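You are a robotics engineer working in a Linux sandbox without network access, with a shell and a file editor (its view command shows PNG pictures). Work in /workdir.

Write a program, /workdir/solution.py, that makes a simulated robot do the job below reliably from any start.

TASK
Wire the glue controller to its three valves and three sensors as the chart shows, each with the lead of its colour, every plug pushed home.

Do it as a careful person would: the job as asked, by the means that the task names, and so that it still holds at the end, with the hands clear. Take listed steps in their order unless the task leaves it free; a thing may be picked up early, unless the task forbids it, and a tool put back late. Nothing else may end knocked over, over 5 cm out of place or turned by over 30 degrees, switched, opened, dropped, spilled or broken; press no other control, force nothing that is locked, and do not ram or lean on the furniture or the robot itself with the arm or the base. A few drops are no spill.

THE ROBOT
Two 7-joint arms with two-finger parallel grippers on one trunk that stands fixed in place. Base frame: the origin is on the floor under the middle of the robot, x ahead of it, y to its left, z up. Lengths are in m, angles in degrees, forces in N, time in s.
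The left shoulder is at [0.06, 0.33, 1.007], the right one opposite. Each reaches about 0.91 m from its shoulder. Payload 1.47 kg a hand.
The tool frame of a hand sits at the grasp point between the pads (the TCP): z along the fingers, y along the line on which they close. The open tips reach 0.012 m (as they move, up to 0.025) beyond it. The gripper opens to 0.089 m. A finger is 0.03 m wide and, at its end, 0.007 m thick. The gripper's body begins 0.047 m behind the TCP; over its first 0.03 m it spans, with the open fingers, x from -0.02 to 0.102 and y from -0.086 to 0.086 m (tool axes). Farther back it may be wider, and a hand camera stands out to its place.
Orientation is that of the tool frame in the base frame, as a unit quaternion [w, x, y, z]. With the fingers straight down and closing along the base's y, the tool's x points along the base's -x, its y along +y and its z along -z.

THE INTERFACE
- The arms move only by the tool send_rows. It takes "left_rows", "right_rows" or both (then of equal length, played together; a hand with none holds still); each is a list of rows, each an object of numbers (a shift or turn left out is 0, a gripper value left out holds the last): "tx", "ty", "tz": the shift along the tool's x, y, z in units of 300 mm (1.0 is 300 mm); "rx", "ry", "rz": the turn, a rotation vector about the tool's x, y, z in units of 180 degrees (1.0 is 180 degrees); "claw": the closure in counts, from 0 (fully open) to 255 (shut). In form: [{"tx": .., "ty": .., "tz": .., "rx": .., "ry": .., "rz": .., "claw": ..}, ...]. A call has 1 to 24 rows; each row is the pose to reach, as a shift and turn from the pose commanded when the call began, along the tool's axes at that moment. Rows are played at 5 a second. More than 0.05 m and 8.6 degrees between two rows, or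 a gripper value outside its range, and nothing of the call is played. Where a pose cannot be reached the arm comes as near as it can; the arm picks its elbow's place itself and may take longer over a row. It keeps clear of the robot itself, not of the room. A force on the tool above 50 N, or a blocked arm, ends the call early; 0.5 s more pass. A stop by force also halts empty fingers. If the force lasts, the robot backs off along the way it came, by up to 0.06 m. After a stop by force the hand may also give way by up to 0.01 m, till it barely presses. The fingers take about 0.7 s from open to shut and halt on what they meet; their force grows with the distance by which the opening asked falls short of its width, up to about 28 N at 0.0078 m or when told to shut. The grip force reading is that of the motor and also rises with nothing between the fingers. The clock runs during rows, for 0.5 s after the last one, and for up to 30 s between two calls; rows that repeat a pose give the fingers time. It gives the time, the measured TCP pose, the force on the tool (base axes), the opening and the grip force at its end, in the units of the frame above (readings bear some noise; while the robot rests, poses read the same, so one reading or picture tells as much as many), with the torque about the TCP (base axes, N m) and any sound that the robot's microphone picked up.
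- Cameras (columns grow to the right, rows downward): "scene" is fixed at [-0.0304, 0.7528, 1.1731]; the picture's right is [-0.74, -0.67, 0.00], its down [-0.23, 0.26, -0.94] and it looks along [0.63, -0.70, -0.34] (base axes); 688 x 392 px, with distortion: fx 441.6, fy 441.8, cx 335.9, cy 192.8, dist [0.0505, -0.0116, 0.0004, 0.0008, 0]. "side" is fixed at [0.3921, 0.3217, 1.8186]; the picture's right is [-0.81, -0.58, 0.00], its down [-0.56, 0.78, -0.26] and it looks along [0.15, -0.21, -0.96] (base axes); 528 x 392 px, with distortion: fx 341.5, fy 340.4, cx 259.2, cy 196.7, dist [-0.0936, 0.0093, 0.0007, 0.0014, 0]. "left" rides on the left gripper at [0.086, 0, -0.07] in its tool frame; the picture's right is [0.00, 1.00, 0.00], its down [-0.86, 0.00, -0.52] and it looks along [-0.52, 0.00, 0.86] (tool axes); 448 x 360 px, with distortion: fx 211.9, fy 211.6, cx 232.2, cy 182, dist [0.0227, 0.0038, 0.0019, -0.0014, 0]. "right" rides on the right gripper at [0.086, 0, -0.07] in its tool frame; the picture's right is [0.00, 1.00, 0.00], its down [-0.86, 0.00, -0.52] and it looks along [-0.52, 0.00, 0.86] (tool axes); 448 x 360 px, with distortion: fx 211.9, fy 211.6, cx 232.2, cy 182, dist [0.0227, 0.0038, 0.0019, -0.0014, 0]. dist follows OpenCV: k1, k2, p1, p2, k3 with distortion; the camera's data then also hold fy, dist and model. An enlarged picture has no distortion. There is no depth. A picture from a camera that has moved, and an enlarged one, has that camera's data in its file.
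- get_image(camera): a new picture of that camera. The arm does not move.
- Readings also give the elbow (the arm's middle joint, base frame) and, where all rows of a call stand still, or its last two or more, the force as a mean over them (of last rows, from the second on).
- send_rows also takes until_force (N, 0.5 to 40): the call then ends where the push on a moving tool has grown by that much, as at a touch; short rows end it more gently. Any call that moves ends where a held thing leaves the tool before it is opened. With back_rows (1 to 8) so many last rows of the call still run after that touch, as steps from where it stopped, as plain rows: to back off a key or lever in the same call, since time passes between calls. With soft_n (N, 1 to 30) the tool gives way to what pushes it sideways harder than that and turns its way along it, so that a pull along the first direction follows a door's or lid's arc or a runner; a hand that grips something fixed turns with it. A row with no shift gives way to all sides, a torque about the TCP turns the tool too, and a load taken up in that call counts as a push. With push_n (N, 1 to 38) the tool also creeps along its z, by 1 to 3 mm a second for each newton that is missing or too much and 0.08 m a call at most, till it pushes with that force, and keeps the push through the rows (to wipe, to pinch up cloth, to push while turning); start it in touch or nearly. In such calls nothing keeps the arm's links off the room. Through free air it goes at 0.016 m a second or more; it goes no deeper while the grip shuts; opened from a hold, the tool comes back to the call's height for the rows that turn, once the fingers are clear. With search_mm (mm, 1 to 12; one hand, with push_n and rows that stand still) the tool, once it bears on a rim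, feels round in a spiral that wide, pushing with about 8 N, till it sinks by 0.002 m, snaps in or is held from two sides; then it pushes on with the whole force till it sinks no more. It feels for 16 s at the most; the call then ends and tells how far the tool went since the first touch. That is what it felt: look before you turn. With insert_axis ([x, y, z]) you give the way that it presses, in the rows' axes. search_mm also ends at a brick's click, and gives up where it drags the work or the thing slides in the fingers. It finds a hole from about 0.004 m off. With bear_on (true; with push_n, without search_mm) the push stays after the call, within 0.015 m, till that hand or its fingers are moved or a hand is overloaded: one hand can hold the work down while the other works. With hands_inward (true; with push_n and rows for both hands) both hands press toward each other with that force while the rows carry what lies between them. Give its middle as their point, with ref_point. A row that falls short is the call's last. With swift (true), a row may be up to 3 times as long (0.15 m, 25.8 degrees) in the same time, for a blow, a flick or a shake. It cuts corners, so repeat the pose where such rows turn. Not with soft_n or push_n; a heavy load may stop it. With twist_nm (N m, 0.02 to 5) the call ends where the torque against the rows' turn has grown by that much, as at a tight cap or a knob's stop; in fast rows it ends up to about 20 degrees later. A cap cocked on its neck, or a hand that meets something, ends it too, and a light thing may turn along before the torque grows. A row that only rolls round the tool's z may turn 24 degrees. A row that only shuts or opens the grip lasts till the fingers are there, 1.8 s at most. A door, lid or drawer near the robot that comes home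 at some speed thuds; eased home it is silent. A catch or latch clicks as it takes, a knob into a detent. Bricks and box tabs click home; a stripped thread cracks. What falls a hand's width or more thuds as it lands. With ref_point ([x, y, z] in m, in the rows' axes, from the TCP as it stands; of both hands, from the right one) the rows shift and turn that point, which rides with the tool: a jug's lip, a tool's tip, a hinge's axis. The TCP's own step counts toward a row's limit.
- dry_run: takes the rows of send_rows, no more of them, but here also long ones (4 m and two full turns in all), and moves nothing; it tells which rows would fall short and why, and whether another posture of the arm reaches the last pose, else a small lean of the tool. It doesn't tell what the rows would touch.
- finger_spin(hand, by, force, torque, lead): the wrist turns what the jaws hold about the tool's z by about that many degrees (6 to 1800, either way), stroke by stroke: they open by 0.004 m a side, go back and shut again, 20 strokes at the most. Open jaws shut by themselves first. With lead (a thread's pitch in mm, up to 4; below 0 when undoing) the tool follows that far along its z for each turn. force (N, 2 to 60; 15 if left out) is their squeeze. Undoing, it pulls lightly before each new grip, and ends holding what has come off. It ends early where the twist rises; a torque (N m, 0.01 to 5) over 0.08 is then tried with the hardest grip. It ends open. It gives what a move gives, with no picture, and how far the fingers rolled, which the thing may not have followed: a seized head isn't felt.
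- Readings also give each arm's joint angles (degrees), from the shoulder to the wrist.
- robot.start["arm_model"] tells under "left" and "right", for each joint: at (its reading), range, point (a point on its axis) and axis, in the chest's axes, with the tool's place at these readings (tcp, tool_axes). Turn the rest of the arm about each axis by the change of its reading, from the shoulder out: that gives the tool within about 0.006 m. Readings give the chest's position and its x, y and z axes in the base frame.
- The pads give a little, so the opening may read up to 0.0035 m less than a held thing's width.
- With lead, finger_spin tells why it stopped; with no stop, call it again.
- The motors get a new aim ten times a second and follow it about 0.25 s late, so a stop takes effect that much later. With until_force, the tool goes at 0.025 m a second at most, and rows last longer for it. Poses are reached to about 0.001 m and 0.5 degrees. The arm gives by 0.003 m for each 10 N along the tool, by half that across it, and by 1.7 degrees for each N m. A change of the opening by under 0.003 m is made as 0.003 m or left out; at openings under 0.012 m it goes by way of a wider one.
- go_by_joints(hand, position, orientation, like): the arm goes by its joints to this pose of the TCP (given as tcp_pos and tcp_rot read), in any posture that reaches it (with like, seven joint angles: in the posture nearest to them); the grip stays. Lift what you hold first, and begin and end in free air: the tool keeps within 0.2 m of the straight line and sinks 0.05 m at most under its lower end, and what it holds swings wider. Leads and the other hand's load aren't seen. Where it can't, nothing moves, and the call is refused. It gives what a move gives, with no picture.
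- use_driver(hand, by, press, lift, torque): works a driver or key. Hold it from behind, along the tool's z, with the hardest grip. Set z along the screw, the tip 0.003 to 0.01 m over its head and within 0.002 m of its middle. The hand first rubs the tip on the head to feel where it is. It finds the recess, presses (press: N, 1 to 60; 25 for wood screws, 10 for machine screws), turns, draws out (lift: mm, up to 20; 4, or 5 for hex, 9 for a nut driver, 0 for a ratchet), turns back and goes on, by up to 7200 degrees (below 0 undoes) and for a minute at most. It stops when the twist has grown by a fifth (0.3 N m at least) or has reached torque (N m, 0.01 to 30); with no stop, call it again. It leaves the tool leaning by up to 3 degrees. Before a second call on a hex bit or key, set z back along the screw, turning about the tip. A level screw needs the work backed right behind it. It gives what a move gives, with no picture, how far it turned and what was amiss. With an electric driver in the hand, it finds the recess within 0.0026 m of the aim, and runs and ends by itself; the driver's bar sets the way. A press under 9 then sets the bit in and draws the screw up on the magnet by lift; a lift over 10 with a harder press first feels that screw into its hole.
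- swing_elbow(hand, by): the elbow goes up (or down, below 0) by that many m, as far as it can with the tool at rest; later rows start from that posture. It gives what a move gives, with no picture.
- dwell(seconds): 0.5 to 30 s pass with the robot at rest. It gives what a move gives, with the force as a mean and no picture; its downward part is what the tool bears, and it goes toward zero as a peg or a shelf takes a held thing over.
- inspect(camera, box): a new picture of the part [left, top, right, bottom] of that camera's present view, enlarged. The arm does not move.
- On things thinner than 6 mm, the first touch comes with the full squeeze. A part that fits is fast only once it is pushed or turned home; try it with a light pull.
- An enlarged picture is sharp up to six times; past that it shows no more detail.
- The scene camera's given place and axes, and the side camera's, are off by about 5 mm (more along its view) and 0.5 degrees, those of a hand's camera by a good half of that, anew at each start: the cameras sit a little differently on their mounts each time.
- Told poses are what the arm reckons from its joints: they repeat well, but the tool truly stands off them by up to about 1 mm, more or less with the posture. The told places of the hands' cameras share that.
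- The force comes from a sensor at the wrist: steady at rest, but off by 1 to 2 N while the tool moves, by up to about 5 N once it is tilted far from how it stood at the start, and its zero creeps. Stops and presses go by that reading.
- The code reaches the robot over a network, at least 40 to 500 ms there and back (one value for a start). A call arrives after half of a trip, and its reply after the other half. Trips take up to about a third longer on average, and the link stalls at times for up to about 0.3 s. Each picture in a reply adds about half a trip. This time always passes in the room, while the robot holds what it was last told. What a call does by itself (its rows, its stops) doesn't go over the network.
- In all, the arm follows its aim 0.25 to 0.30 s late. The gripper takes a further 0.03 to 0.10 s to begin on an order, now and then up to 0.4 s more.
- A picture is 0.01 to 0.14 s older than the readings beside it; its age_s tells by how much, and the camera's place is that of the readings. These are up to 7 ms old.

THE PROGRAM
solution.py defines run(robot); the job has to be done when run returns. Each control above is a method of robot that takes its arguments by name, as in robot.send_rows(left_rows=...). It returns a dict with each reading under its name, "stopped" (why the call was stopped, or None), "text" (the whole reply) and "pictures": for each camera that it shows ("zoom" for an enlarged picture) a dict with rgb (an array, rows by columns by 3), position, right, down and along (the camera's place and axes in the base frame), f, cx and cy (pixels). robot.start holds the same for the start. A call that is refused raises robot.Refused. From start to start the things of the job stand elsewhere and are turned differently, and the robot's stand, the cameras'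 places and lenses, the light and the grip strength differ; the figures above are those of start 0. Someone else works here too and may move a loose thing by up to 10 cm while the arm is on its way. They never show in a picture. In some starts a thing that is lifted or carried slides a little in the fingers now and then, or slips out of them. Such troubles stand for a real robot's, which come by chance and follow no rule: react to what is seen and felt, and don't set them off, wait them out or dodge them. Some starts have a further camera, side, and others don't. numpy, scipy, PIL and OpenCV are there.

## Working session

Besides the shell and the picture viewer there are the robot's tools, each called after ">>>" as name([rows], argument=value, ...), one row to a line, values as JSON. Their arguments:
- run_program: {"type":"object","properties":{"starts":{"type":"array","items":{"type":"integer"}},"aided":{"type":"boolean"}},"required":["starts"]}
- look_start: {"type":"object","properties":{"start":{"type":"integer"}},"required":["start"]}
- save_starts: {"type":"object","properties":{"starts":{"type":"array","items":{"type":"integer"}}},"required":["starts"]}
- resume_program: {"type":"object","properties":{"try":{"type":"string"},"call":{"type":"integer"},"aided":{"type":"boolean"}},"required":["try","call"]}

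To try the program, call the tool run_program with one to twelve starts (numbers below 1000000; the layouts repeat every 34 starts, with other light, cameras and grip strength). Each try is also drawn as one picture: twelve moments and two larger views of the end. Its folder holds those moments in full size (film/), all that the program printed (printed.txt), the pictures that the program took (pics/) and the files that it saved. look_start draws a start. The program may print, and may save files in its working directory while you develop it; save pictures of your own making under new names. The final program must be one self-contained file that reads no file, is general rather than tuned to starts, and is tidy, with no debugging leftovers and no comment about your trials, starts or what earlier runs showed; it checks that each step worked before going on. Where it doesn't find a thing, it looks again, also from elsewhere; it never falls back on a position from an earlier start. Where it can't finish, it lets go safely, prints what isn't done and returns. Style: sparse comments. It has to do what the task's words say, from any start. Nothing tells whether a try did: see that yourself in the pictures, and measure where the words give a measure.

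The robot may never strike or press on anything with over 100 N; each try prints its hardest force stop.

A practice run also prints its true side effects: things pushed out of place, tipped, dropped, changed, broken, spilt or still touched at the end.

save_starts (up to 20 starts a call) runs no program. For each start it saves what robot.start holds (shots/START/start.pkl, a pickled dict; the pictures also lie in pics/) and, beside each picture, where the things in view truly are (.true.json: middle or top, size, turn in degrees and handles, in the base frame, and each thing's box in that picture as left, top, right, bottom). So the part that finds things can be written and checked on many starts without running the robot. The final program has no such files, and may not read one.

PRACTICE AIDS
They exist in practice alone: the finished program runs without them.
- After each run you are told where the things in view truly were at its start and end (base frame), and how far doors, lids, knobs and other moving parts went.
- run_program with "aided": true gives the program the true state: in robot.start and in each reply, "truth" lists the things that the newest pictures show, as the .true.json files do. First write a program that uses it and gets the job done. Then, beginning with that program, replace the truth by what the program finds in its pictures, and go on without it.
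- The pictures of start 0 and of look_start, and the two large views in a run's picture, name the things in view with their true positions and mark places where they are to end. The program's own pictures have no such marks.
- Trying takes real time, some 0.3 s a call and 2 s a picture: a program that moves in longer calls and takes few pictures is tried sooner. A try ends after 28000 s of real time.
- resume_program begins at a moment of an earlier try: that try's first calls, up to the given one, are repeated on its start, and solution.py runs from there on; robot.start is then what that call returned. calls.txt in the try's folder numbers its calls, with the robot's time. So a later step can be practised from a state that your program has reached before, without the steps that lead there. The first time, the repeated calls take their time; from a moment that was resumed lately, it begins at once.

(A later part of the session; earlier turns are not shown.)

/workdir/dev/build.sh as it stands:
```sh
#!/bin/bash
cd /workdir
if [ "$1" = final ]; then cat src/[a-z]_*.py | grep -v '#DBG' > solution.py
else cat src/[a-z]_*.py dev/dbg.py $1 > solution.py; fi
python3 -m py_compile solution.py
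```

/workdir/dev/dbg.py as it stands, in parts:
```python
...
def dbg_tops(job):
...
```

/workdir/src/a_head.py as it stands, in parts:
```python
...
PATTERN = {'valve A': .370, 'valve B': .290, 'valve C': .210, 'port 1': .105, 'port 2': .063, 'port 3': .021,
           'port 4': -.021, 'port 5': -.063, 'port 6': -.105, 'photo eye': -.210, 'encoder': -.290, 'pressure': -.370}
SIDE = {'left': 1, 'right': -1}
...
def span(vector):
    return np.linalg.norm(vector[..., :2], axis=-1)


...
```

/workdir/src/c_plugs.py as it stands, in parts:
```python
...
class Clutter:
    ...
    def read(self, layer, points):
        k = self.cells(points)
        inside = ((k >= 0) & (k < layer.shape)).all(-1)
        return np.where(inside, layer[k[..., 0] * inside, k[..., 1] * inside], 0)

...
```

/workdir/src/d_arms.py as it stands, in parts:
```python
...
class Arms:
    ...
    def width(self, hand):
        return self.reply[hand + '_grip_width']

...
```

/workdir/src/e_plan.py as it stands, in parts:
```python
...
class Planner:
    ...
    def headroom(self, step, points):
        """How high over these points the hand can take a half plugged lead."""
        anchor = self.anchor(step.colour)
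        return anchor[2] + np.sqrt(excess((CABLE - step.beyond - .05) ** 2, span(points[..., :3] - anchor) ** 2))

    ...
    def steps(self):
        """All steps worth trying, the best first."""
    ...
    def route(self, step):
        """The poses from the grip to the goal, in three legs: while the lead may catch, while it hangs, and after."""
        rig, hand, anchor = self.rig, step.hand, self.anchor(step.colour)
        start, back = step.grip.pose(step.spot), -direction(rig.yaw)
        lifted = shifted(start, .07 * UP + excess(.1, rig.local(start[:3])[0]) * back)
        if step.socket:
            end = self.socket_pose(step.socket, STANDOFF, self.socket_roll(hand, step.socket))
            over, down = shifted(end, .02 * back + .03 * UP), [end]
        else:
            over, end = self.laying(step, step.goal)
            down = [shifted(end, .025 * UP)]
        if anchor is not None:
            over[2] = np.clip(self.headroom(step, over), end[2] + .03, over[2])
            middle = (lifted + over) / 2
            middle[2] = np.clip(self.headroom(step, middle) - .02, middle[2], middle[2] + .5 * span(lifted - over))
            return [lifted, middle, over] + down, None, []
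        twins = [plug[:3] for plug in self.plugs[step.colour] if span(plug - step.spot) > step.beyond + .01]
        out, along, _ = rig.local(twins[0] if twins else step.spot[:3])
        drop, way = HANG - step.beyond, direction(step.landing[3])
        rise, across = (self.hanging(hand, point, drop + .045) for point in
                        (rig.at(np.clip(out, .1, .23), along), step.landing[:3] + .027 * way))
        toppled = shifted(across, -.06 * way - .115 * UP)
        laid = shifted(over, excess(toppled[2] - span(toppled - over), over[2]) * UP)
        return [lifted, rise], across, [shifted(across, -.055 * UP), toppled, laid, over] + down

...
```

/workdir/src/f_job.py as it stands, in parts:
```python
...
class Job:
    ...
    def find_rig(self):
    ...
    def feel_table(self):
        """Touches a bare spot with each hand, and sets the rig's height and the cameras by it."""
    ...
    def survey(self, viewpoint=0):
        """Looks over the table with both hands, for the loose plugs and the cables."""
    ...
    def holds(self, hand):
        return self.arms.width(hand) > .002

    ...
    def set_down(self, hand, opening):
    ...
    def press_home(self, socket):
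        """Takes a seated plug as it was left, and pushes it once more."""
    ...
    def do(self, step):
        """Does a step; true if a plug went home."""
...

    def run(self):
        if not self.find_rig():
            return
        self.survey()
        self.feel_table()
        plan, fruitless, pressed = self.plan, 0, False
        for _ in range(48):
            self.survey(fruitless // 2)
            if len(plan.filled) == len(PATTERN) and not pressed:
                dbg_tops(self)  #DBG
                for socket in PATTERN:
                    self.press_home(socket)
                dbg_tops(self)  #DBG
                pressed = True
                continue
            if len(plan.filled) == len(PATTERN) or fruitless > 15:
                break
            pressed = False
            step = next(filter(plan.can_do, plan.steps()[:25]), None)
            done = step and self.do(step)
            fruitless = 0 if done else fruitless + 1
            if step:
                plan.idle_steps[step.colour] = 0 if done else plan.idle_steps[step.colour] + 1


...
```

View /tmp/a.png

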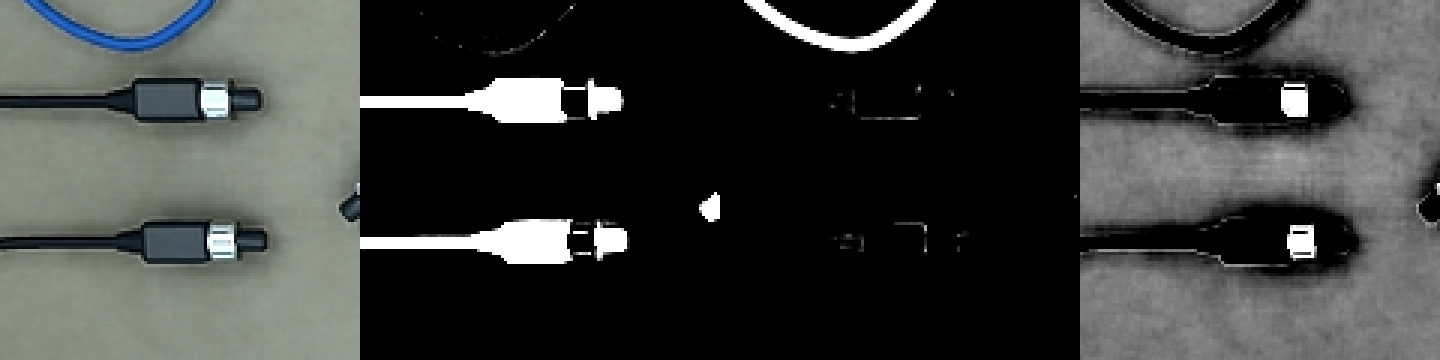

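```bash
cd /workdir; python3 - <<'E'
p='src/e_plan.py'; s=open(p).read()
old=s[s.index("            middle = (lifted + over) / 2"):s.index("            return [lifted, middle, over]")]
new='''            middle = (lifted + over) / 2
            middle[2] = np.clip(self.headroom(step, middle) - .02, middle[2], middle[2] + .5 * span(lifted - over))
            if step.beyond > .1:
                middle[:3] = anchor + .06 * back
                middle[2] = np.clip(self.headroom(step, middle), lifted[2], rig.table + step.beyond + .06)
'''
s=s.replace(old,new); open(p,'w').write(s)
p='src/f_job.py'; s=open(p).read()
old=s[s.index("    def run(self):"):]
new='''    def wire(self):
        self.survey()
        self.feel_table()
        plan, fruitless, pressed = self.plan, 0, False
        for _ in range(48):
            self.survey(fruitless // 2)
            if fruitless > 15 or pressed and not self.unplugged():
                return
            pressed = not self.unplugged()
            if pressed:
                dbg_tops(self)  #DBG
                for socket in PATTERN:
                    self.press_home(socket)
                dbg_tops(self)  #DBG
                continue
            step = next(filter(plan.can_do, plan.steps()[:25]), None)
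            done = step and self.do(step)
            fruitless = 0 if done else fruitless + 1
            if step:
                plan.idle_steps[step.colour] = 0 if done else plan.idle_steps[step.colour] + 1

    def unplugged(self):
        return [socket for socket in PATTERN if socket not in self.plan.filled]

    def release(self):
        """Lays down what a hand still holds."""
        for hand in SIDE:
            if self.holds(hand) and self.arms.width(hand) < .019:
                self.set_down(hand, .025)


def run(robot):
    job = Job(robot)
    if not job.find_rig():
        print('Nothing is wired: the sockets were not found.')
        return
    try:
        job.wire()
    except robot.Refused as refusal:
        print('The robot refused a call:', refusal)
        job.release()
    print('Not plugged: ' + ', '.join(job.unplugged()) if job.unplugged() else 'All twelve plugs are home.')


'''
s=s.replace(old,new); open(p,'w').write(s)
E
dev/build.sh
```

```text
(no output)
```

>>> run_program(starts=[0,7,9,10,11,12], aided=true)

```text
start 0: the program ran to its end; ended at 1014 s after 603 calls; force stops 0; side effects: none; picture: runs/020_start0/film.png
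truly, at the start (base frame, m): red lead middle [0.649, -0.342, 0.743]; red plug middle [0.602, -0.226, 0.748], turned -74.0 degrees; red plug middle [0.651, -0.214, 0.748], turned -70.0 degrees; yellow lead middle [0.448, 0.471, 0.743]; yellow plug middle [0.473, 0.347, 0.748], turned -73.0 degrees; yellow plug middle [0.519, 0.367, 0.748], turned -70.0 degrees; blue lead middle [0.506, 0.07, 0.744]; blue plug middle [0.531, 0.191, 0.748], turned -85.0 degrees; blue plug middle [0.581, 0.175, 0.748], turned -114.0 degrees; white lead middle [0.467, -0.234, 0.743]; white plug middle [0.441, -0.11, 0.748], turned -84.0 degrees; white plug middle [0.491, -0.11, 0.748], turned -89.0 degrees; green lead middle [0.506, 0.385, 0.744]; green plug middle [0.551, 0.266, 0.748], turned -109.0 degrees; green plug middle [0.593, 0.293, 0.748], turned -138.0 degrees; black lead middle [0.479, 0.084, 0.744]
truly, at the end (base frame, m): red lead middle [0.564, 0.308, 0.768]; red plug middle [0.665, 0.44, 0.792], turned -126.0 degrees; red plug middle [0.665, 0.175, 0.793], turned 179.0 degrees; yellow lead middle [0.562, 0.251, 0.769]; yellow plug middle [0.665, 0.36, 0.792], turned 162.0 degrees; yellow plug middle [0.665, 0.133, 0.792], turned 3.0 degrees; blue lead middle [0.562, 0.198, 0.778]; blue plug middle [0.665, 0.091, 0.793], turned -177.0 degrees; blue plug middle [0.665, 0.28, 0.792], turned 91.0 degrees; white lead middle [0.561, -0.064, 0.768]; white plug middle [0.665, -0.14, 0.793], turned 165.0 degrees; white plug middle [0.665, 0.006, 0.792], turned 139.0 degrees; green lead middle [0.59, -0.084, 0.769]; green plug middle [0.665, 0.049, 0.792], turned 179.0 degrees; green plug middle [0.665, -0.22, 0.792], turned -133.0 degrees; black lead middle [0.566, -0.163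, 0.772]
All twelve plugs are home.

start 7: the program ran to its end; ended at 1736 s after 874 calls; force stops 0; side effects: none; picture: runs/020_start7/film.png
truly, at the start (base frame, m): red lead middle [0.61, -0.401, 0.743]; red plug middle [0.57, -0.281, 0.748], turned -81.0 degrees; red plug middle [0.619, -0.275, 0.748], turned -77.0 degrees; yellow lead middle [0.523, 0.263, 0.743]; yellow plug middle [0.455, 0.156, 0.748], turned -117.0 degrees; yellow plug middle [0.502, 0.138, 0.748], turned -115.0 degrees; blue lead middle [0.574, -0.109, 0.743]; blue plug middle [0.581, 0.017, 0.748], turned -103.0 degrees; blue plug middle [0.629, 0.005, 0.748], turned -100.0 degrees; white lead middle [0.444, -0.45, 0.743]; white plug middle [0.43, -0.325, 0.748], turned -89.0 degrees; white plug middle [0.48, -0.329, 0.748], turned -94.0 degrees; green lead middle [0.645, 0.287, 0.743]; green plug middle [0.606, 0.167, 0.748], turned -91.0 degrees; green plug middle [0.656, 0.161, 0.748], turned -95.0 degrees; black lead middle [0.421, -0.045, 0.743]
truly, at the end (base frame, m): red lead middle [0.569, 0.158, 0.766]; red plug middle [0.665, 0.289, 0.792], turned 105.0 degrees; red plug middle [0.665, 0.025, 0.792], turned -90.0 degrees; yellow lead middle [0.584, 0.092, 0.771]; yellow plug middle [0.665, 0.21, 0.792], turned -70.0 degrees; yellow plug middle [0.665, -0.017, 0.791], turned -169.0 degrees; blue lead middle [0.567, 0.037, 0.766]; blue plug middle [0.665, -0.059, 0.792], turned 58.0 degrees; blue plug middle [0.665, 0.13, 0.792], turned -66.0 degrees; white lead middle [0.564, -0.216, 0.771]; white plug middle [0.665, -0.143, 0.792], turned 113.0 degrees; white plug middle [0.665, -0.29, 0.792], turned 0.0 degrees; green lead middle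 [0.577, -0.235, 0.775]; green plug middle [0.665, -0.101, 0.792], turned 72.0 degrees; green plug middle [0.665, -0.37, 0.792], turned -74.0 degrees; black lead middle [0.567, -0.321, 0.782]
All twelve plugs are home.

start 9: the program ran to its end; ended at 1667 s after 784 calls; force stops 0; side effects: none; picture: runs/020_start9/film.png
truly, at the start (base frame, m): red lead middle [0.598, -0.263, 0.745]; red plug middle [0.542, -0.158, 0.748], turned 123.0 degrees; red plug middle [0.586, -0.135, 0.748], turned -62.0 degrees; yellow lead middle [0.433, 0.422, 0.744]; yellow plug middle [0.416, 0.294, 0.748], turned -102.0 degrees; yellow plug middle [0.461, 0.302, 0.748], turned -94.0 degrees; blue lead middle [0.529, -0.066, 0.743]; blue plug middle [0.552, 0.04, 0.748], turned -101.0 degrees; blue plug middle [0.601, 0.034, 0.748], turned -116.0 degrees; white lead middle [0.494, -0.321, 0.743]; white plug middle [0.398, -0.239, 0.748], turned -47.0 degrees; white plug middle [0.437, -0.208, 0.748], turned -51.0 degrees; green lead middle [0.512, 0.384, 0.744]; green plug middle [0.546, 0.264, 0.748], turned -122.0 degrees; green plug middle [0.592, 0.284, 0.748], turned -172.0 degrees; black lead middle [0.436, -0.007, 0.743]
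truly, at the end (base frame, m): red lead middle [0.515, 0.255, 0.785]; red plug middle [0.615, 0.125, 0.792], turned 4.0 degrees; red plug middle [0.615, 0.39, 0.792], turned 30.0 degrees; yellow lead middle [0.484, 0.533, 0.747]; yellow plug middle [0.495, 0.424, 0.748], turned 158.0 degrees; yellow plug middle [0.593, 0.48, 0.748], turned -13.0 degrees; blue lead middle [0.529, 0.155, 0.775]; blue plug middle [0.615, 0.23, 0.792], turned 153.0 degrees; blue plug middle [0.615, 0.041, 0.793], turned 89.0 degrees; white lead middle [0.544, -0.102, 0.777]; white plug middle [0.615, -0.043, 0.792], turned 54.0 degrees; white plug middle [0.612, -0.189, 0.793], turned -104.0 degrees; green lead middle [0.54, -0.141, 0.792]; green plug middle [0.613, -0.002, 0.793], turned -6.0 degrees; green plug middle [0.609, -0.267, 0.791], turned -105.0 degrees; black lead middle [0.538, -0.213, 0.776]
Not plugged: valve B, port 2

start 10: the program ran to its end; ended at 1399 s after 726 calls; force stops 0; side effects: none; picture: runs/020_start10/film.png
truly, at the start (base frame, m): red lead middle [0.48, -0.32, 0.743]; red plug middle [0.453, -0.196, 0.748], turned -87.0 degrees; red plug middle [0.495, -0.195, 0.748], turned -80.0 degrees; yellow lead middle [0.336, 0.399, 0.744]; yellow plug middle [0.354, 0.27, 0.748], turned -138.0 degrees; yellow plug middle [0.403, 0.296, 0.748], turned -72.0 degrees; blue lead middle [0.478, -0.078, 0.743]; blue plug middle [0.486, 0.048, 0.748], turned -102.0 degrees; blue plug middle [0.535, 0.035, 0.748], turned -103.0 degrees; white lead middle [0.398, -0.288, 0.743]; white plug middle [0.344, -0.172, 0.748], turned -70.0 degrees; white plug middle [0.389, -0.163, 0.748], turned -78.0 degrees; green lead middle [0.399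, 0.315, 0.743]; green plug middle [0.436, 0.195, 0.748], turned -56.0 degrees; green plug middle [0.48, 0.219, 0.748], turned -60.0 degrees; black lead middle [0.362, 0.056, 0.743]
truly, at the end (base frame, m): red lead middle [0.474, 0.261, 0.769]; red plug middle [0.565, 0.125, 0.792], turned 97.0 degrees; red plug middle [0.565, 0.39, 0.792], turned 90.0 degrees; yellow lead middle [0.475, 0.197, 0.772]; yellow plug middle [0.565, 0.31, 0.793], turned -33.0 degrees; yellow plug middle [0.565, 0.083, 0.792], turned -85.0 degrees; blue lead middle [0.474, 0.132, 0.772]; blue plug middle [0.565, 0.23, 0.792], turned 94.0 degrees; blue plug middle [0.565, 0.041, 0.793], turned 128.0 degrees; white lead middle [0.464, -0.134, 0.772]; white plug middle [0.565, -0.19, 0.792], turned -89.0 degrees; white plug middle [0.565, -0.043, 0.792], turned 136.0 degrees; green lead middle [0.49, -0.15, 0.788]; green plug middle [0.565, -0.002, 0.792], turned 96.0 degrees; green plug middle [0.565, -0.27, 0.792], turned 89.0 degrees; black lead middle [0.466, -0.217, 0.766]
All twelve plugs are home.

start 11: the program ran to its end; ended at 1250 s after 663 calls; force stops 0; side effects: none; picture: runs/020_start11/film.png
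truly, at the start (base frame, m): red lead middle [0.595, -0.417, 0.743]; red plug middle [0.538, -0.307, 0.748], turned -67.0 degrees; red plug middle [0.585, -0.289, 0.748], turned -61.0 degrees; yellow lead middle [0.449, 0.253, 0.743]; yellow plug middle [0.41, 0.133, 0.748], turned -102.0 degrees; yellow plug middle [0.46, 0.127, 0.748], turned -103.0 degrees; blue lead middle [0.516, -0.229, 0.743]; blue plug middle [0.544, -0.105, 0.748], turned -113.0 degrees; blue plug middle [0.59, -0.126, 0.748], turned -110.0 degrees; white lead middle [0.38, -0.363, 0.743]; white plug middle [0.392, -0.237, 0.748], turned -102.0 degrees; white plug middle [0.44, -0.252, 0.748], turned -102.0 degrees; green lead middle [0.506, 0.164, 0.743]; green plug middle [0.472, 0.042, 0.748], turned -90.0 degrees; green plug middle [0.522, 0.04, 0.748], turned -95.0 degrees; black lead middle [0.418, -0.01, 0.743]
truly, at the end (base frame, m): red lead middle [0.529, 0.152, 0.774]; red plug middle [0.615, 0.025, 0.792], turned 46.0 degrees; red plug middle [0.615, 0.29, 0.792], turned 134.0 degrees; yellow lead middle [0.508, 0.099, 0.769]; yellow plug middle [0.615, -0.017, 0.792], turned -41.0 degrees; yellow plug middle [0.615, 0.21, 0.793], turned -36.0 degrees; blue lead middle [0.52, 0.03, 0.766]; blue plug middle [0.615, -0.059, 0.792], turned 172.0 degrees; blue plug middle [0.615, 0.13, 0.792], turned 141.0 degrees; white lead middle [0.514, -0.208, 0.778]; white plug middle [0.615, -0.29, 0.792], turned -125.0 degrees; white plug middle [0.615, -0.143, 0.793], turned 47.0 degrees; green lead middle [0.526, -0.234, 0.765]; green plug middle [0.615, -0.101, 0.793], turned 9.0 degrees; green plug middle [0.615, -0.37, 0.792], turned 90.0 degrees; black lead middle [0.516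, -0.316, 0.765]
All twelve plugs are home.

start 12: the program ran to its end; ended at 1576 s after 731 calls; force stops 0; side effects: none; picture: runs/020_start12/film.png
truly, at the start (base frame, m): red lead middle [0.535, -0.526, 0.743]; red plug middle [0.541, -0.399, 0.748], turned -103.0 degrees; red plug middle [0.59, -0.412, 0.748], turned -99.0 degrees; yellow lead middle [0.397, 0.185, 0.743]; yellow plug middle [0.41, 0.059, 0.748], turned -78.0 degrees; yellow plug middle [0.458, 0.074, 0.748], turned -76.0 degrees; blue lead middle [0.536, -0.25, 0.743]; blue plug middle [0.52, -0.124, 0.748], turned -93.0 degrees; blue plug middle [0.57, -0.128, 0.748], turned -90.0 degrees; white lead middle [0.358, -0.459, 0.742]; white plug middle [0.4, -0.339, 0.748], turned -80.0 degrees; white plug middle [0.443, -0.365, 0.748], turned -50.0 degrees; green lead middle [0.557, 0.121, 0.743]; green plug middle [0.532, -0.002, 0.748], turned -85.0 degrees; green plug middle [0.582, -0.003, 0.748], turned -89.0 degrees; black lead middle [0.366, 0.015, 0.742]
truly, at the end (base frame, m): red lead middle [0.527, 0.085, 0.779]; red plug middle [0.615, -0.025, 0.792], turned 125.0 degrees; red plug middle [0.615, 0.24, 0.792], turned 90.0 degrees; yellow lead middle [0.529, 0.047, 0.768]; yellow plug middle [0.615, 0.16, 0.793], turned -43.0 degrees; yellow plug middle [0.615, -0.067, 0.792], turned 166.0 degrees; blue lead middle [0.518, -0.012, 0.771]; blue plug middle [0.615, -0.109, 0.793], turned -146.0 degrees; blue plug middle [0.615, 0.08, 0.792], turned -171.0 degrees; white lead middle [0.513, -0.266, 0.764]; white plug middle [0.615, -0.34, 0.791], turned 4.0 degrees; white plug middle [0.615, -0.193, 0.792], turned 129.0 degrees; green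 lead middle [0.542, -0.283, 0.784]; green plug middle [0.615, -0.151, 0.793], turned -90.0 degrees; green plug middle [0.615, -0.42, 0.792], turned -114.0 degrees; black lead middle [0.537, -0.367, 0.773]
All twelve plugs are home.
```

```bash
cd /workdir; cat > dev/lg.sh <<'E'
#!/bin/bash
for r in "$@"; do echo; echo "== $r"; grep -v '   mv\|   push\|   press\|unwound\|MAP\|sight\|hover [0-9]\|closed\|grip [0-4]\.\|touch\|rig ' $r/log.txt | grep '^\[' | sed 's/ sh0 li0 ro0 op29//; s/ beyond 0.00//; s/ landing -//; s/STEP //; s/cost //' | cut -c1-130 | awk '/PUSH/ && /home/ {printf " +"; next} {printf "\n%s",$0}'; done
E
chmod +x dev/lg.sh; dev/lg.sh runs/020_start9 runs/020_start7
```

```text
== runs/020_start9

[31 44] black right 2.0 (221 -153 -89) sh-3 li0 ro0 op22 -> port 6 landing (130 120 87) +
[63 117] black right -3.5 (129 100 68) sh-3 li0 ro0 op22 -> pressure
[74 193] SNAG [0.6 0.  0.7]
[84 211] white right 2.9 (235 -260 127) -> port 5 landing (130 -290 -88) +
[121 292] white right -3.9 (142 -281 -56) -> photo eye +
[150 341] black left 3.0 (89 -106 30) sh13 li-0.5 ro0 op16 rough beyond 0.13 back -> (130 30 90)
[156 358] SNAG [ 2.7 -2.9 -1.3]
[165 368] EMPTY port 6
[166 368] green left 3.5 (85 244 -66) -> port 4 landing (130 220 88) +
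[198 438] green right -4.0 (122 206 62) -> encoder +
[234 526] yellow left 2.6 (221 251 -154) -> port 2 landing (130 290 87)
[238 538] grip 10.5 sh0 li3.8 ro0 op24 (223 252 -154)
[244 543] yellow left 4.3 (243 269 -179) sh0 li0 ro0 op22 -> port 2 landing (130 290 87)
[248 555] grip 9.5 sh20 li0 ro0 op22 rough (242 271 -179)
[254 562] yellow left 5.3 (222 250 -153) sh0 li0 ro0 op22 -> port 2 landing (130 290 87)
[258 574] grip 11.5 sh0 li3.8 ro0 op24 (223 252 -153)
[264 580] red right 5.4 (63 -255 91) sh13 li-0.5 ro0 op12 rough beyond 0.08 -> (110 -340 -60) landing (140 -260 105)
[283 634] dry right hand would fall short: row 8, 9 (row 8: the arm is stretched; short by 0.036 m and 4.0 degrees; another postur
[284 634] red right 3.6 (92 -228 47) sh-3 li0 ro0 op22 -> (100 -310 -60) landing (140 20 95)
[288 645] grip 9.9 sh-10 li0 ro0 op22 rough (92 -227 48)
[294 648] blue left 5.6 (141 -106 54) sh13 li-0.5 ro0 op16 rough beyond 0.15 -> (130 40 -90) landing (130 180 90)
[313 700] blue left 1.7 (112 23 -59) -> valve C landing (110 430 82) +
[346 777] blue left -3.9 (137 388 84) -> port 3 +
[376 843] red right 5.9 (121 -255 35) sh13 li-0.5 ro0 op16 rough beyond 0.03 -> (120 -330 -90) landing (120 -50 90)
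[395 898] red left 3.2 (101 -340 -65) -> port 1 landing (100 400 82) +
[429 981] red left -4.4 (81 433 59) -> valve A +
[459 1030] yellow left 7.4 (222 250 -154) sh-3 li0 ro0 op22 -> valve B landing (100 480 78)
[463 1041] grip 12.5 sh0 li3.8 ro0 op24 (223 252 -155)
[469 1047] yellow left 7.8 (243 270 -180) sh-3 li0 ro0 op22 -> valve B landing (100 480 78)
[473 1058] grip 10.5 sh20 li0 ro0 op22 rough (243 271 -179)
[479 1064] black right 4.8 (43 -195 5) sh0 li3.8 ro0 op24 -> port 6 landing (110 -330 -82)
[487 1088] SNAG [ 2.   0.7 -7.5]
[498 1104] black right 3.2 (67 -205 8) -> port 6 landing (120 -330 -85)
[506 1130] SNAG [ 4.4  0.2 -9.7]
[516 1144] black right 7.3 (72 -151 35) sh13 li-0.5 ro0 op16 rough beyond 0.06 -> (110 -300 90) landing (110 -480 -90)
[520 1155] pick failed [ 0.0007 -0.0008  0.0044 -0.2213  0.2304  0.3234] stopped in row 5 (right hand): the force on the tool chan
[528 1161] black right 8.1 (91 -154 3) sh13 li-0.5 ro0 op16 rough beyond 0.06 -> (100 -310 90) landing (100 -480 -90)
[547 1212] black right 5.2 (106 -466 -69) -> port 6 landing (120 -410 -86) +
[579 1281] black right -3.1 (137 -328 -23) -> pressure +
[608 1336] yellow left 9.9 (243 269 -179) -> valve B landing (100 480 78)
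[612 1347] grip 11.5 sh20 li0 ro0 op22 rough (243 271 -179)
[618 1353] yellow left 10.5 (222 251 -154) sh3 li0 ro0 op22 -> valve B landing (100 480 78)
[622 1362] grip 13.5 sh0 li3.8 ro0 op24 (223 252 -155)
[628 1368] yellow left 12.5 (244 269 180) sh0 li3.8 ro0 op24 -> valve B landing (100 480 78)
[632 1379] grip 12.5 sh20 li0 ro0 op22 rough (242 272 180)
[639 1387] yellow left 13.4 (222 250 -154) sh0 li3.8 ro0 op24 -> valve B landing (100 480 78)
[643 1398] grip 14.5 sh0 li3.8 ro0 op24 (224 252 -154)
[649 1404] yellow left 14.7 (243 269 -178) sh3 li0 ro0 op22 -> valve B landing (100 480 78)
[653 1414] grip 13.5 sh20 li0 ro0 op22 rough (243 272 -180)
[659 1420] yellow left 17.9 (223 250 -155) sh-10 li0 ro0 op22 rough -> (130 380 60) landing (160 60 -93)
[663 1430] grip 16.5 sh0 li4.4 ro15 op22 rough (223 252 -154)
[669 1435] yellow left 18.5 (222 251 -154) -> valve B landing (100 480 78)
[673 1446] grip 17.5 sh0 li4.4 ro15 op22 rough (223 252 -154)
[679 1451] yellow left 19.9 (243 269 -179) sh-10 li0 ro0 op22 rough -> (130 390 60) landing (160 60 -93)
[683 1462] grip 14.5 sh20 li0 ro0 op22 rough (243 271 -179)
[689 1469] yellow left 22.1 (243 269 180) sh0 li4.4 ro15 op22 rough -> (100 270 60) landing (150 -0 -98)
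[693 1479] grip 15.5 sh20 li0 ro0 op22 rough (243 272 181)
[700 1488] yellow left 23.1 (222 250 -154) sh0 li4.4 ro15 op22 rough -> (100 270 60) landing (150 -0 -98)
[704 1497] grip 18.5 sh0 li4.4 ro15 op22 rough (223 252 -154)
[710 1503] yellow left 24.6 (242 269 -178) sh0 li4.4 ro-15 op22 rough -> (130 380 60) landing (160 60 -93)
[714 1513] grip 16.5 sh20 li0 ro0 op22 rough (243 271 -179)
[720 1519] yellow left 22.1 (185 270 -166) sh13 li-0.5 ro0 op16 rough beyond 0.05 -> (110 440 90) landing (100 230 -87)
[722 1527] grip 7.0 sh13 li-0.5 ro0 op16 rough (189 270 -165)
[726 1550] SNAG [ 0.  -3.  -0.8]
[736 1570] yellow left 14.7 (196 224 -123) sh0 li3.8 ro0 op24 -> valve B landing (100 480 78)
[740 1579] grip 9.5 sh20 li0 ro0 op22 rough (197 226 -122)
[746 1583] yellow left 15.5 (196 224 -123) sh0 li0 ro0 op22 -> valve B landing (100 480 78)
[750 1592] grip 10.5 sh20 li0 ro0 op22 rough (197 227 -124)
[756 1597] yellow left 17.2 (169 231 -96) sh0 li3.8 ro0 op24 -> valve B landing (100 480 78)
[760 1605] grip 10.5 sh0 li3.8 ro0 op24 (170 232 -96)
[766 1610] yellow left 20.2 (144 328 -123) sh13 li-0.5 ro0 op16 rough beyond 0.10 -> (130 420 -90) landing (130 480 90)
== runs/020_start7

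[31 49] green left 0.6 (74 247 -97) -> port 4 landing (120 240 86) +
[65 128] green right -4.0 (119 235 63) -> encoder +
[96 211] blue left 1.0 (100 97 79) sh-3 li0 ro0 op22 -> port 3 landing (100 240 80) +
[129 288] blue left -4.2 (96 208 71) -> valve C +
[158 339] yellow left 1.5 (178 219 -110) -> port 2 landing (130 290 88) +
[191 415] yellow left -4.3 (86 254 63) -> valve B
[205 439] white right 4.7 (202 -247 84) -> photo eye landing (130 -440 -87) +
[238 518] white right -4.1 (115 -412 -78) -> port 5 +
[268 588] black right 4.7 (195 -74 -71) sh-10 li0 ro0 op22 rough -> (130 250 90) landing (140 -30 -92)
[289 648] red right 5.0 (105 -256 98) sh13 li-0.5 ro0 op16 rough beyond 0.05 -> (130 330 90) landing (130 250 -90)
[308 704] black right 1.9 (134 -35 -58) sh-3 li0 ro0 op22 -> port 6 landing (130 -330 -87) +
[342 789] black right -3.8 (156 -339 -84) -> pressure +
[372 846] dry left hand would fall short: row 3, 4 (row 3: the arm is stretched; short by 0.021 m and 12.0 degrees; another postur
[378 851] dry left hand would fall short: row 3, 4 (row 3: the arm is stretched; short by 0.021 m and 12.0 degrees; another postur
[384 857] yellow left 0.1 (22 190 25) sh-10 li0 ro0 op22 rough -> (130 260 112)
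[386 864] grip inf None -
[392 867] dry left hand would fall short: row 3 (row 3: the arm is stretched; short by 0.007 m and 4.0 degrees; another posture of
[393 867] dry left hand would fall short: row 3, 4, 7, 8 (row 3: the arm is stretched; short by 0.029 m and 34.0 degrees; another 
[394 867] dry left hand would fall short: row 3 (row 3: the arm is stretched; short by 0.007 m and 4.0 degrees; another posture of
[395 867] dry left hand would fall short: row 3, 4, 7, 8 (row 3: the arm is stretched; short by 0.029 m and 34.0 degrees; another 
[396 867] dry left hand would fall short: row 3 (row 3: the arm is stretched; short by 0.007 m and 4.0 degrees; another posture of
[397 867] dry left hand would fall short: row 3, 4, 7, 8 (row 3: the arm is stretched; short by 0.029 m and 34.0 degrees; another 
[403 876] dry left hand would fall short: row 3, 4 (row 3: the arm is stretched; short by 0.04 m and 20.0 degrees; another posture
[404 876] dry left hand would fall short: row 3, 4, 5, 7, 8 (row 3: the arm is stretched; short by 0.031 m and 19.0 degrees; anoth
[410 882] dry left hand would fall short: row 3, 4 (row 3: the arm is stretched; short by 0.04 m and 20.0 degrees; another posture
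[411 882] dry left hand would fall short: row 3, 4, 5, 7, 8 (row 3: the arm is stretched; short by 0.031 m and 19.0 degrees; anoth
[417 887] dry left hand would fall short: row 3, 4 (row 3: the arm is stretched; short by 0.021 m and 12.0 degrees; another postur
[423 892] dry left hand would fall short: row 3, 4 (row 3: the arm is stretched; short by 0.021 m and 12.0 degrees; another postur
[429 898] yellow left 1.7 (60 171 25) sh13 li-0.5 ro0 op16 rough beyond 0.05 -> (140 260 115)
[444 934] yellow left -1.9 (122 274 101) -> valve B +
[473 985] red left 11.4 (118 76 -134) sh-3 li0 ro0 op22 -> port 1 landing (140 410 90)
[477 995] grip 9.7 sh-3 li0 ro0 op22 (120 78 -126)
[480 1002] pick failed [0.0012 0.0003 0.0011 0.1659 0.0283 0.2374] None
[488 1009] red left 13.4 (116 75 -123) sh0 li3.8 ro0 op24 -> port 1 landing (140 410 90)
[492 1019] grip 6.8 sh-10 li0 ro0 op22 rough (117 76 -115)
[495 1025] pick failed [ 0.0013  0.0004  0.0018 -0.0236  0.0458  0.076 ] None
[504 1035] red left 14.8 (117 75 -109) sh0 li3.8 ro0 op24 -> port 1 landing (140 410 90)
[508 1045] grip 10.0 sh-10 li0 ro0 op22 rough (118 76 -108)
[511 1051] pick failed [ 0.0006 -0.0003  0.0001 -0.2267  0.2206  0.0189] None
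[519 1058] red left 14.9 (104 104 -105) sh13 li-0.5 ro0 op12 rough beyond 0.03 -> (120 430 60) landing (180 220 -104)
[521 1066] grip 5.8 sh13 li-0.5 ro0 op12 rough (107 107 -101)
[537 1113] red left 4.4 (113 430 70) -> port 1 landing (100 380 82) +
[569 1190] red left -2.7 (97 383 23) -> valve A
[586 1223] red left -3.3 (126 329 95) -> valve A
[593 1238] pick failed [ 0.0001  0.0006 -0.0003 -0.1454  0.2192  0.0148] None
[601 1244] red left -1.6 (126 330 93) -> valve A
[608 1260] pick failed [ 0.0004 -0.0002 -0.0002  0.0973  0.157  -0.0646] None
[616 1266] red left 0.4 (125 330 92) sh0 li0 ro0 op22 -> valve A
[633 1301] red left -1.5 (89 416 95) -> valve A
[650 1334] red left -0.5 (119 367 97) -> valve A
[661 1351] red left 2.1 (119 368 95) sh0 li0 ro0 op22 -> valve A
[668 1366] pick failed [-0.0002  0.0004 -0.0003 -0.0296 -0.0408  0.118 ] None
[676 1372] red left 6.2 (118 308 81) sh13 li-0.5 ro0 op16 rough beyond 0.06 -> (160 330 116)
[692 1407] red left 3.9 (128 336 87) sh0 li0 ro0 op22 -> valve A +
```

```bash
cd /workdir; python3 dev/top.py runs/020_start9 /tmp/a.png 62 83 149 165 233 478 515 607; sed -n '/^\[63 /,/^\[84 /p' runs/020_start9/log.txt | cut -c1-250;  sed -n '/^\[150 /,/^\[166 /p' runs/020_start9/log.txt | cut -c1-250; ls runs/020_start9 | grep map | tr '\n' ' '
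```

```text
[63 117] STEP black right cost -3.5 (129 100 68) sh-3 li0 ro0 op22 beyond 0.00 -> pressure landing -
[64 124]    mv r [0.42, 0.078, 0.845, 68.05, 30.0, 0.0] err  F [0.0, -0.5, -0.1] w 0.0283 [24, 15, 27, 133, 34, 6, -53]  
[64 124]    mv l [0.3, 0.53, 1.07, 0.0, 20.0, 0.0] err  F [0.4, -1.9, 0.0] w 0.0283 [-2, -56, -31, 142, -18, 71, -22]  
[66 126]    mv r [0.473, 0.055, 0.845, 67.358, 30.0, 0.0] err  F [-0.2, 0.1, -0.4] w 0.0283 [18, 18, 26, 128, 33, 10, -58]  
[66 126]    mv l [0.3, 0.53, 1.07, 0.0, 20.0, 0.0] err  F [0.2, -1.7, 0.1] w 0.0283 [-2, -56, -31, 142, -18, 71, -22]  
[67 126] hover 0.96 [0.1312 0.0997 0.0099] [68.6  1.9] no truth
[67 126] grip 0.0 sh0 li0 ro0 op29 (131 100 69)
[68 128]    mv r [0.496, 0.108, 0.792, 68.594, 30.0, 0.0] err  F [-0.1, -0.2, -0.2] w 0.0283 [26, 33, 21, 117, 25, 6, -52]  
[69 130]    mv r [0.496, 0.108, 0.77, 68.594, 30.0, 0.0] err  F [0.1, -0.4, -0.1] w 0.0283 [25, 36, 22, 116, 25, 3, -54]  
[70 131]    mv r [0.496, 0.108, 0.77, 68.594, 30.0, 0.0] err  F [0.2, -0.2, -0.3] w 0.0152 [25, 36, 22, 116, 25, 3, -54]  
[70 131] closed 0.0152 short -0.0006 False
[71 162]    mv r [0.536, -0.351, 0.815, -0.028, 30.0, 0.0] err [-1.8, 0.8, -2.7, -0.4, -0.3, -0.2] F [-1.0, 0.3, -2.4] w 0.0152 [0, 12, 9, 138, 90, -7, -82]  
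[72 168]    mv l [0.471, -0.061, 0.89, -0.028, 30.0, -30.0] err  F [0.8, -3.7, -1.3] w 0.0283 [58, 12, -16, 138, -11, -12, 63]  
[73 169]    mv r [0.536, -0.351, 0.815, -0.028, 30.0, 0.0] err [2.3, 0.6, 4.7, -0.1, 0.7, 0.1] F [1.8, 0.2, 2.9] w 0.0152 [0, 12, 9, 138, 92, -6, -86]  
[74 193]    mv r [0.515, 0.198, 0.795, 103.314, 30.0, 0.0] err [6.3, -179.8, 230.7, -33.6, 0.1, -0.2] F [0.6, 0.0, 0.7] w 0.0152 [43, 3, -11, 113, 28, 43, -55] stopped in row 17 (right hand): the force on the tool changed by as much as was asked; the
[74 193] SNAG [0.6 0.  0.7]
[75 196]    mv r [0.526, -0.166, 0.958, 34.808, 30.423, -0.098] err  F [0.1, -0.5, -0.8] w 0.0152 [32, -10, -14, 141, 18, 21, -33]  
[76 205]    mv r [0.526, -0.166, 0.771, 34.808, 30.0, 0.0] err [0.5, -0.1, 14.4, 0.5, -0.2, 0.0] F [0.2, -0.4, 0.7] w 0.0152 [34, 18, -9, 133, 96, 7, -103] stopped in row 11 (right hand): the force on the tool changed by as much as was asked; the 
[77 206]    mv r [0.527, -0.166, 0.785, 35.297, 29.795, 0.006] err  F [0.1, 0.1, -0.3] w 0.0292 [34, 18, -9, 133, 96, 7, -103]  
[78 207]    mv r [0.526, -0.166, 0.861, 34.808, 30.0, 0.0] err  F [0.0, 0.0, -0.2] w 0.0292 [38, 4, -15, 142, 56, 8, -65]  
[79 211]    mv l [0.387, 0.28, 1.04, -0.028, 22.0, 0.0] err [0.1, 3.2, -5.2, 0.4, -0.6, -0.9] F [0.2, -2.1, -0.1] w 0.0883 [35, -50, -19, 150, -24, 60, 29]  
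[79 211]    mv r [0.386, -0.24, 1.04, -0.028, 22.0, 0.0] err  F [-0.1, 0.1, 0.3] w 0.0888 [10, -46, 7, 150, -1, 54, 16]  
[83 211] MAP red:(47 -156 119),(91 -180 117) yel:(215 275 -88),(170 284 -88) blu:(79 22 86),(31 15 84) gre:(39 264 -63),(84 244 -67) whi:(195 -229 128),(235 -260 127) bla:(57 -188 -19)
[84 211] STEP white right cost 2.9 (235 -260 127) sh0 li0 ro0 op29 beyond 0.00 -> port 5 landing (130 -290 -88)
[150 341] STEP black left cost 3.0 (89 -106 30) sh13 li-0.5 ro0 op16 rough beyond 0.13 back -> (130 30 90) landing -
[151 349]    mv l [0.481, -0.12, 0.845, 29.503, 30.0, 0.0] err  F [-0.5, -2.8, 0.4] w 0.0288 [33, 39, 30, 91, -55, 66, 116]  
[151 349]    mv r [0.3, -0.53, 1.07, 0.0, 20.0, 0.0] err [0.4, -0.6, -1.7, 0.1, 0.0, 0.3] F [0.3, 0.0, 0.3] w 0.0283 [-21, -49, -20, 143, -3, 68, -36]  
[152 349] grip 1.8 sh13 li-0.5 ro0 op16 rough (85 -113 23)
[153 352]    mv l [0.546, -0.093, 0.792, 22.844, 30.0, 0.0] err  F [-0.2, -2.7, 0.7] w 0.0156 [27, 45, 28, 90, -63, 56, 110]  
[154 354]    mv l [0.546, -0.093, 0.77, 22.844, 30.0, 0.0] err  F [-0.5, -2.8, 1.2] w 0.0156 [28, 47, 26, 90, -64, 54, 112]  
[155 355]    mv l [0.546, -0.093, 0.77, 22.844, 30.0, 0.0] err  F [0.1, -3.1, 0.3] w 0.0028 [28, 47, 26, 90, -64, 54, 112]  
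[155 355] closed 0.0028 short -0.0000 False
[156 358]    mv l [0.501, -0.07, 0.795, -90.0, 30.0, 0.0] err [44.0, -20.2, -0.0, 113.2, -0.0, 0.2] F [2.7, -2.9, -1.3] w 0.0028 [28, 44, 27, 91, -62, 56, 110] stopped in row 1 (left hand): the force on the tool changed by as much as was asked; the c
[156 358] SNAG [ 2.7 -2.9 -1.3]
[157 359]    mv l [0.538, -0.091, 0.817, 23.042, 29.996, 0.115] err [5.9, 5.7, -6.2, 0.5, -0.2, 0.6] F [14.9, -4.2, -10.0] w 0.0028 [27, 42, 28, 92, -60, 57, 108]  
[158 362]    mv l [0.544, -0.086, 0.771, 23.59, 30.0, 0.0] err [-7.1, -6.5, 6.6, -0.6, 0.2, -0.6] F [0.2, -2.9, 0.5] w 0.0028 [29, 45, 26, 93, -63, 53, 113]  pop
[159 363]    mv l [0.537, -0.092, 0.777, 23.018, 30.163, -0.596] err  F [-0.2, -3.0, 0.2] w 0.0156 [29, 45, 26, 93, -63, 53, 113]  
[160 365]    mv l [0.544, -0.086, 0.861, 23.59, 30.0, 0.0] err  F [0.0, -2.8, 0.1] w 0.0156 [27, 37, 28, 92, -56, 59, 105]  
[161 368]    mv l [0.387, 0.28, 1.04, -0.028, 22.0, 0.0] err  F [-0.2, -1.8, -0.6] w 0.0883 [12, -48, -1, 152, -6, 55, 14]  
[161 368]    mv r [0.386, -0.24, 1.04, -0.028, 22.0, 0.0] err  F [0.2, 0.1, 0.1] w 0.0888 [-8, -49, 21, 149, 15, 57, 3]  
[165 368] EMPTY port 6
[165 368] MAP red:(45 -157 116),(91 -182 116) yel:(170 284 -89),(215 276 -88) blu:(80 22 85),(30 17 86) gre:(85 244 -66),(40 265 -63) bla:(52 -203 8),(10 -70 -110)
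[166 368] STEP green left cost 3.5 (85 244 -66) sh0 li0 ro0 op29 beyond 0.00 -> port 4 landing (130 220 88)
019_map.pkl 030_map.pkl 062_map.pkl 083_map.pkl 120_map.pkl 149_map.pkl 165_map.pkl 197_map.pkl 233_map.pkl 243_map.pkl 253_map.pkl 263_map.pkl 282_map.pkl 293_map.pkl 312_map.pkl 345_map.pkl 375_map.pkl 394_map.pkl 428_map.pkl 458_map.pkl 468_map.pkl 478_map.pkl 497_map.pkl 515_map.pkl 527_map.pkl 546_map.pkl 578_map.pkl 607_map.pkl 617_map.pkl 627_map.pkl 638_map.pkl 648_map.pkl 658_map.pkl 668_map.pkl 678_map.pkl 688_map.pkl 699_map.pkl 709_map.pkl 719_map.pkl 735_map.pkl 745_map.pkl 755_map.pkl 765_map.pkl 784_map.pkl 
```

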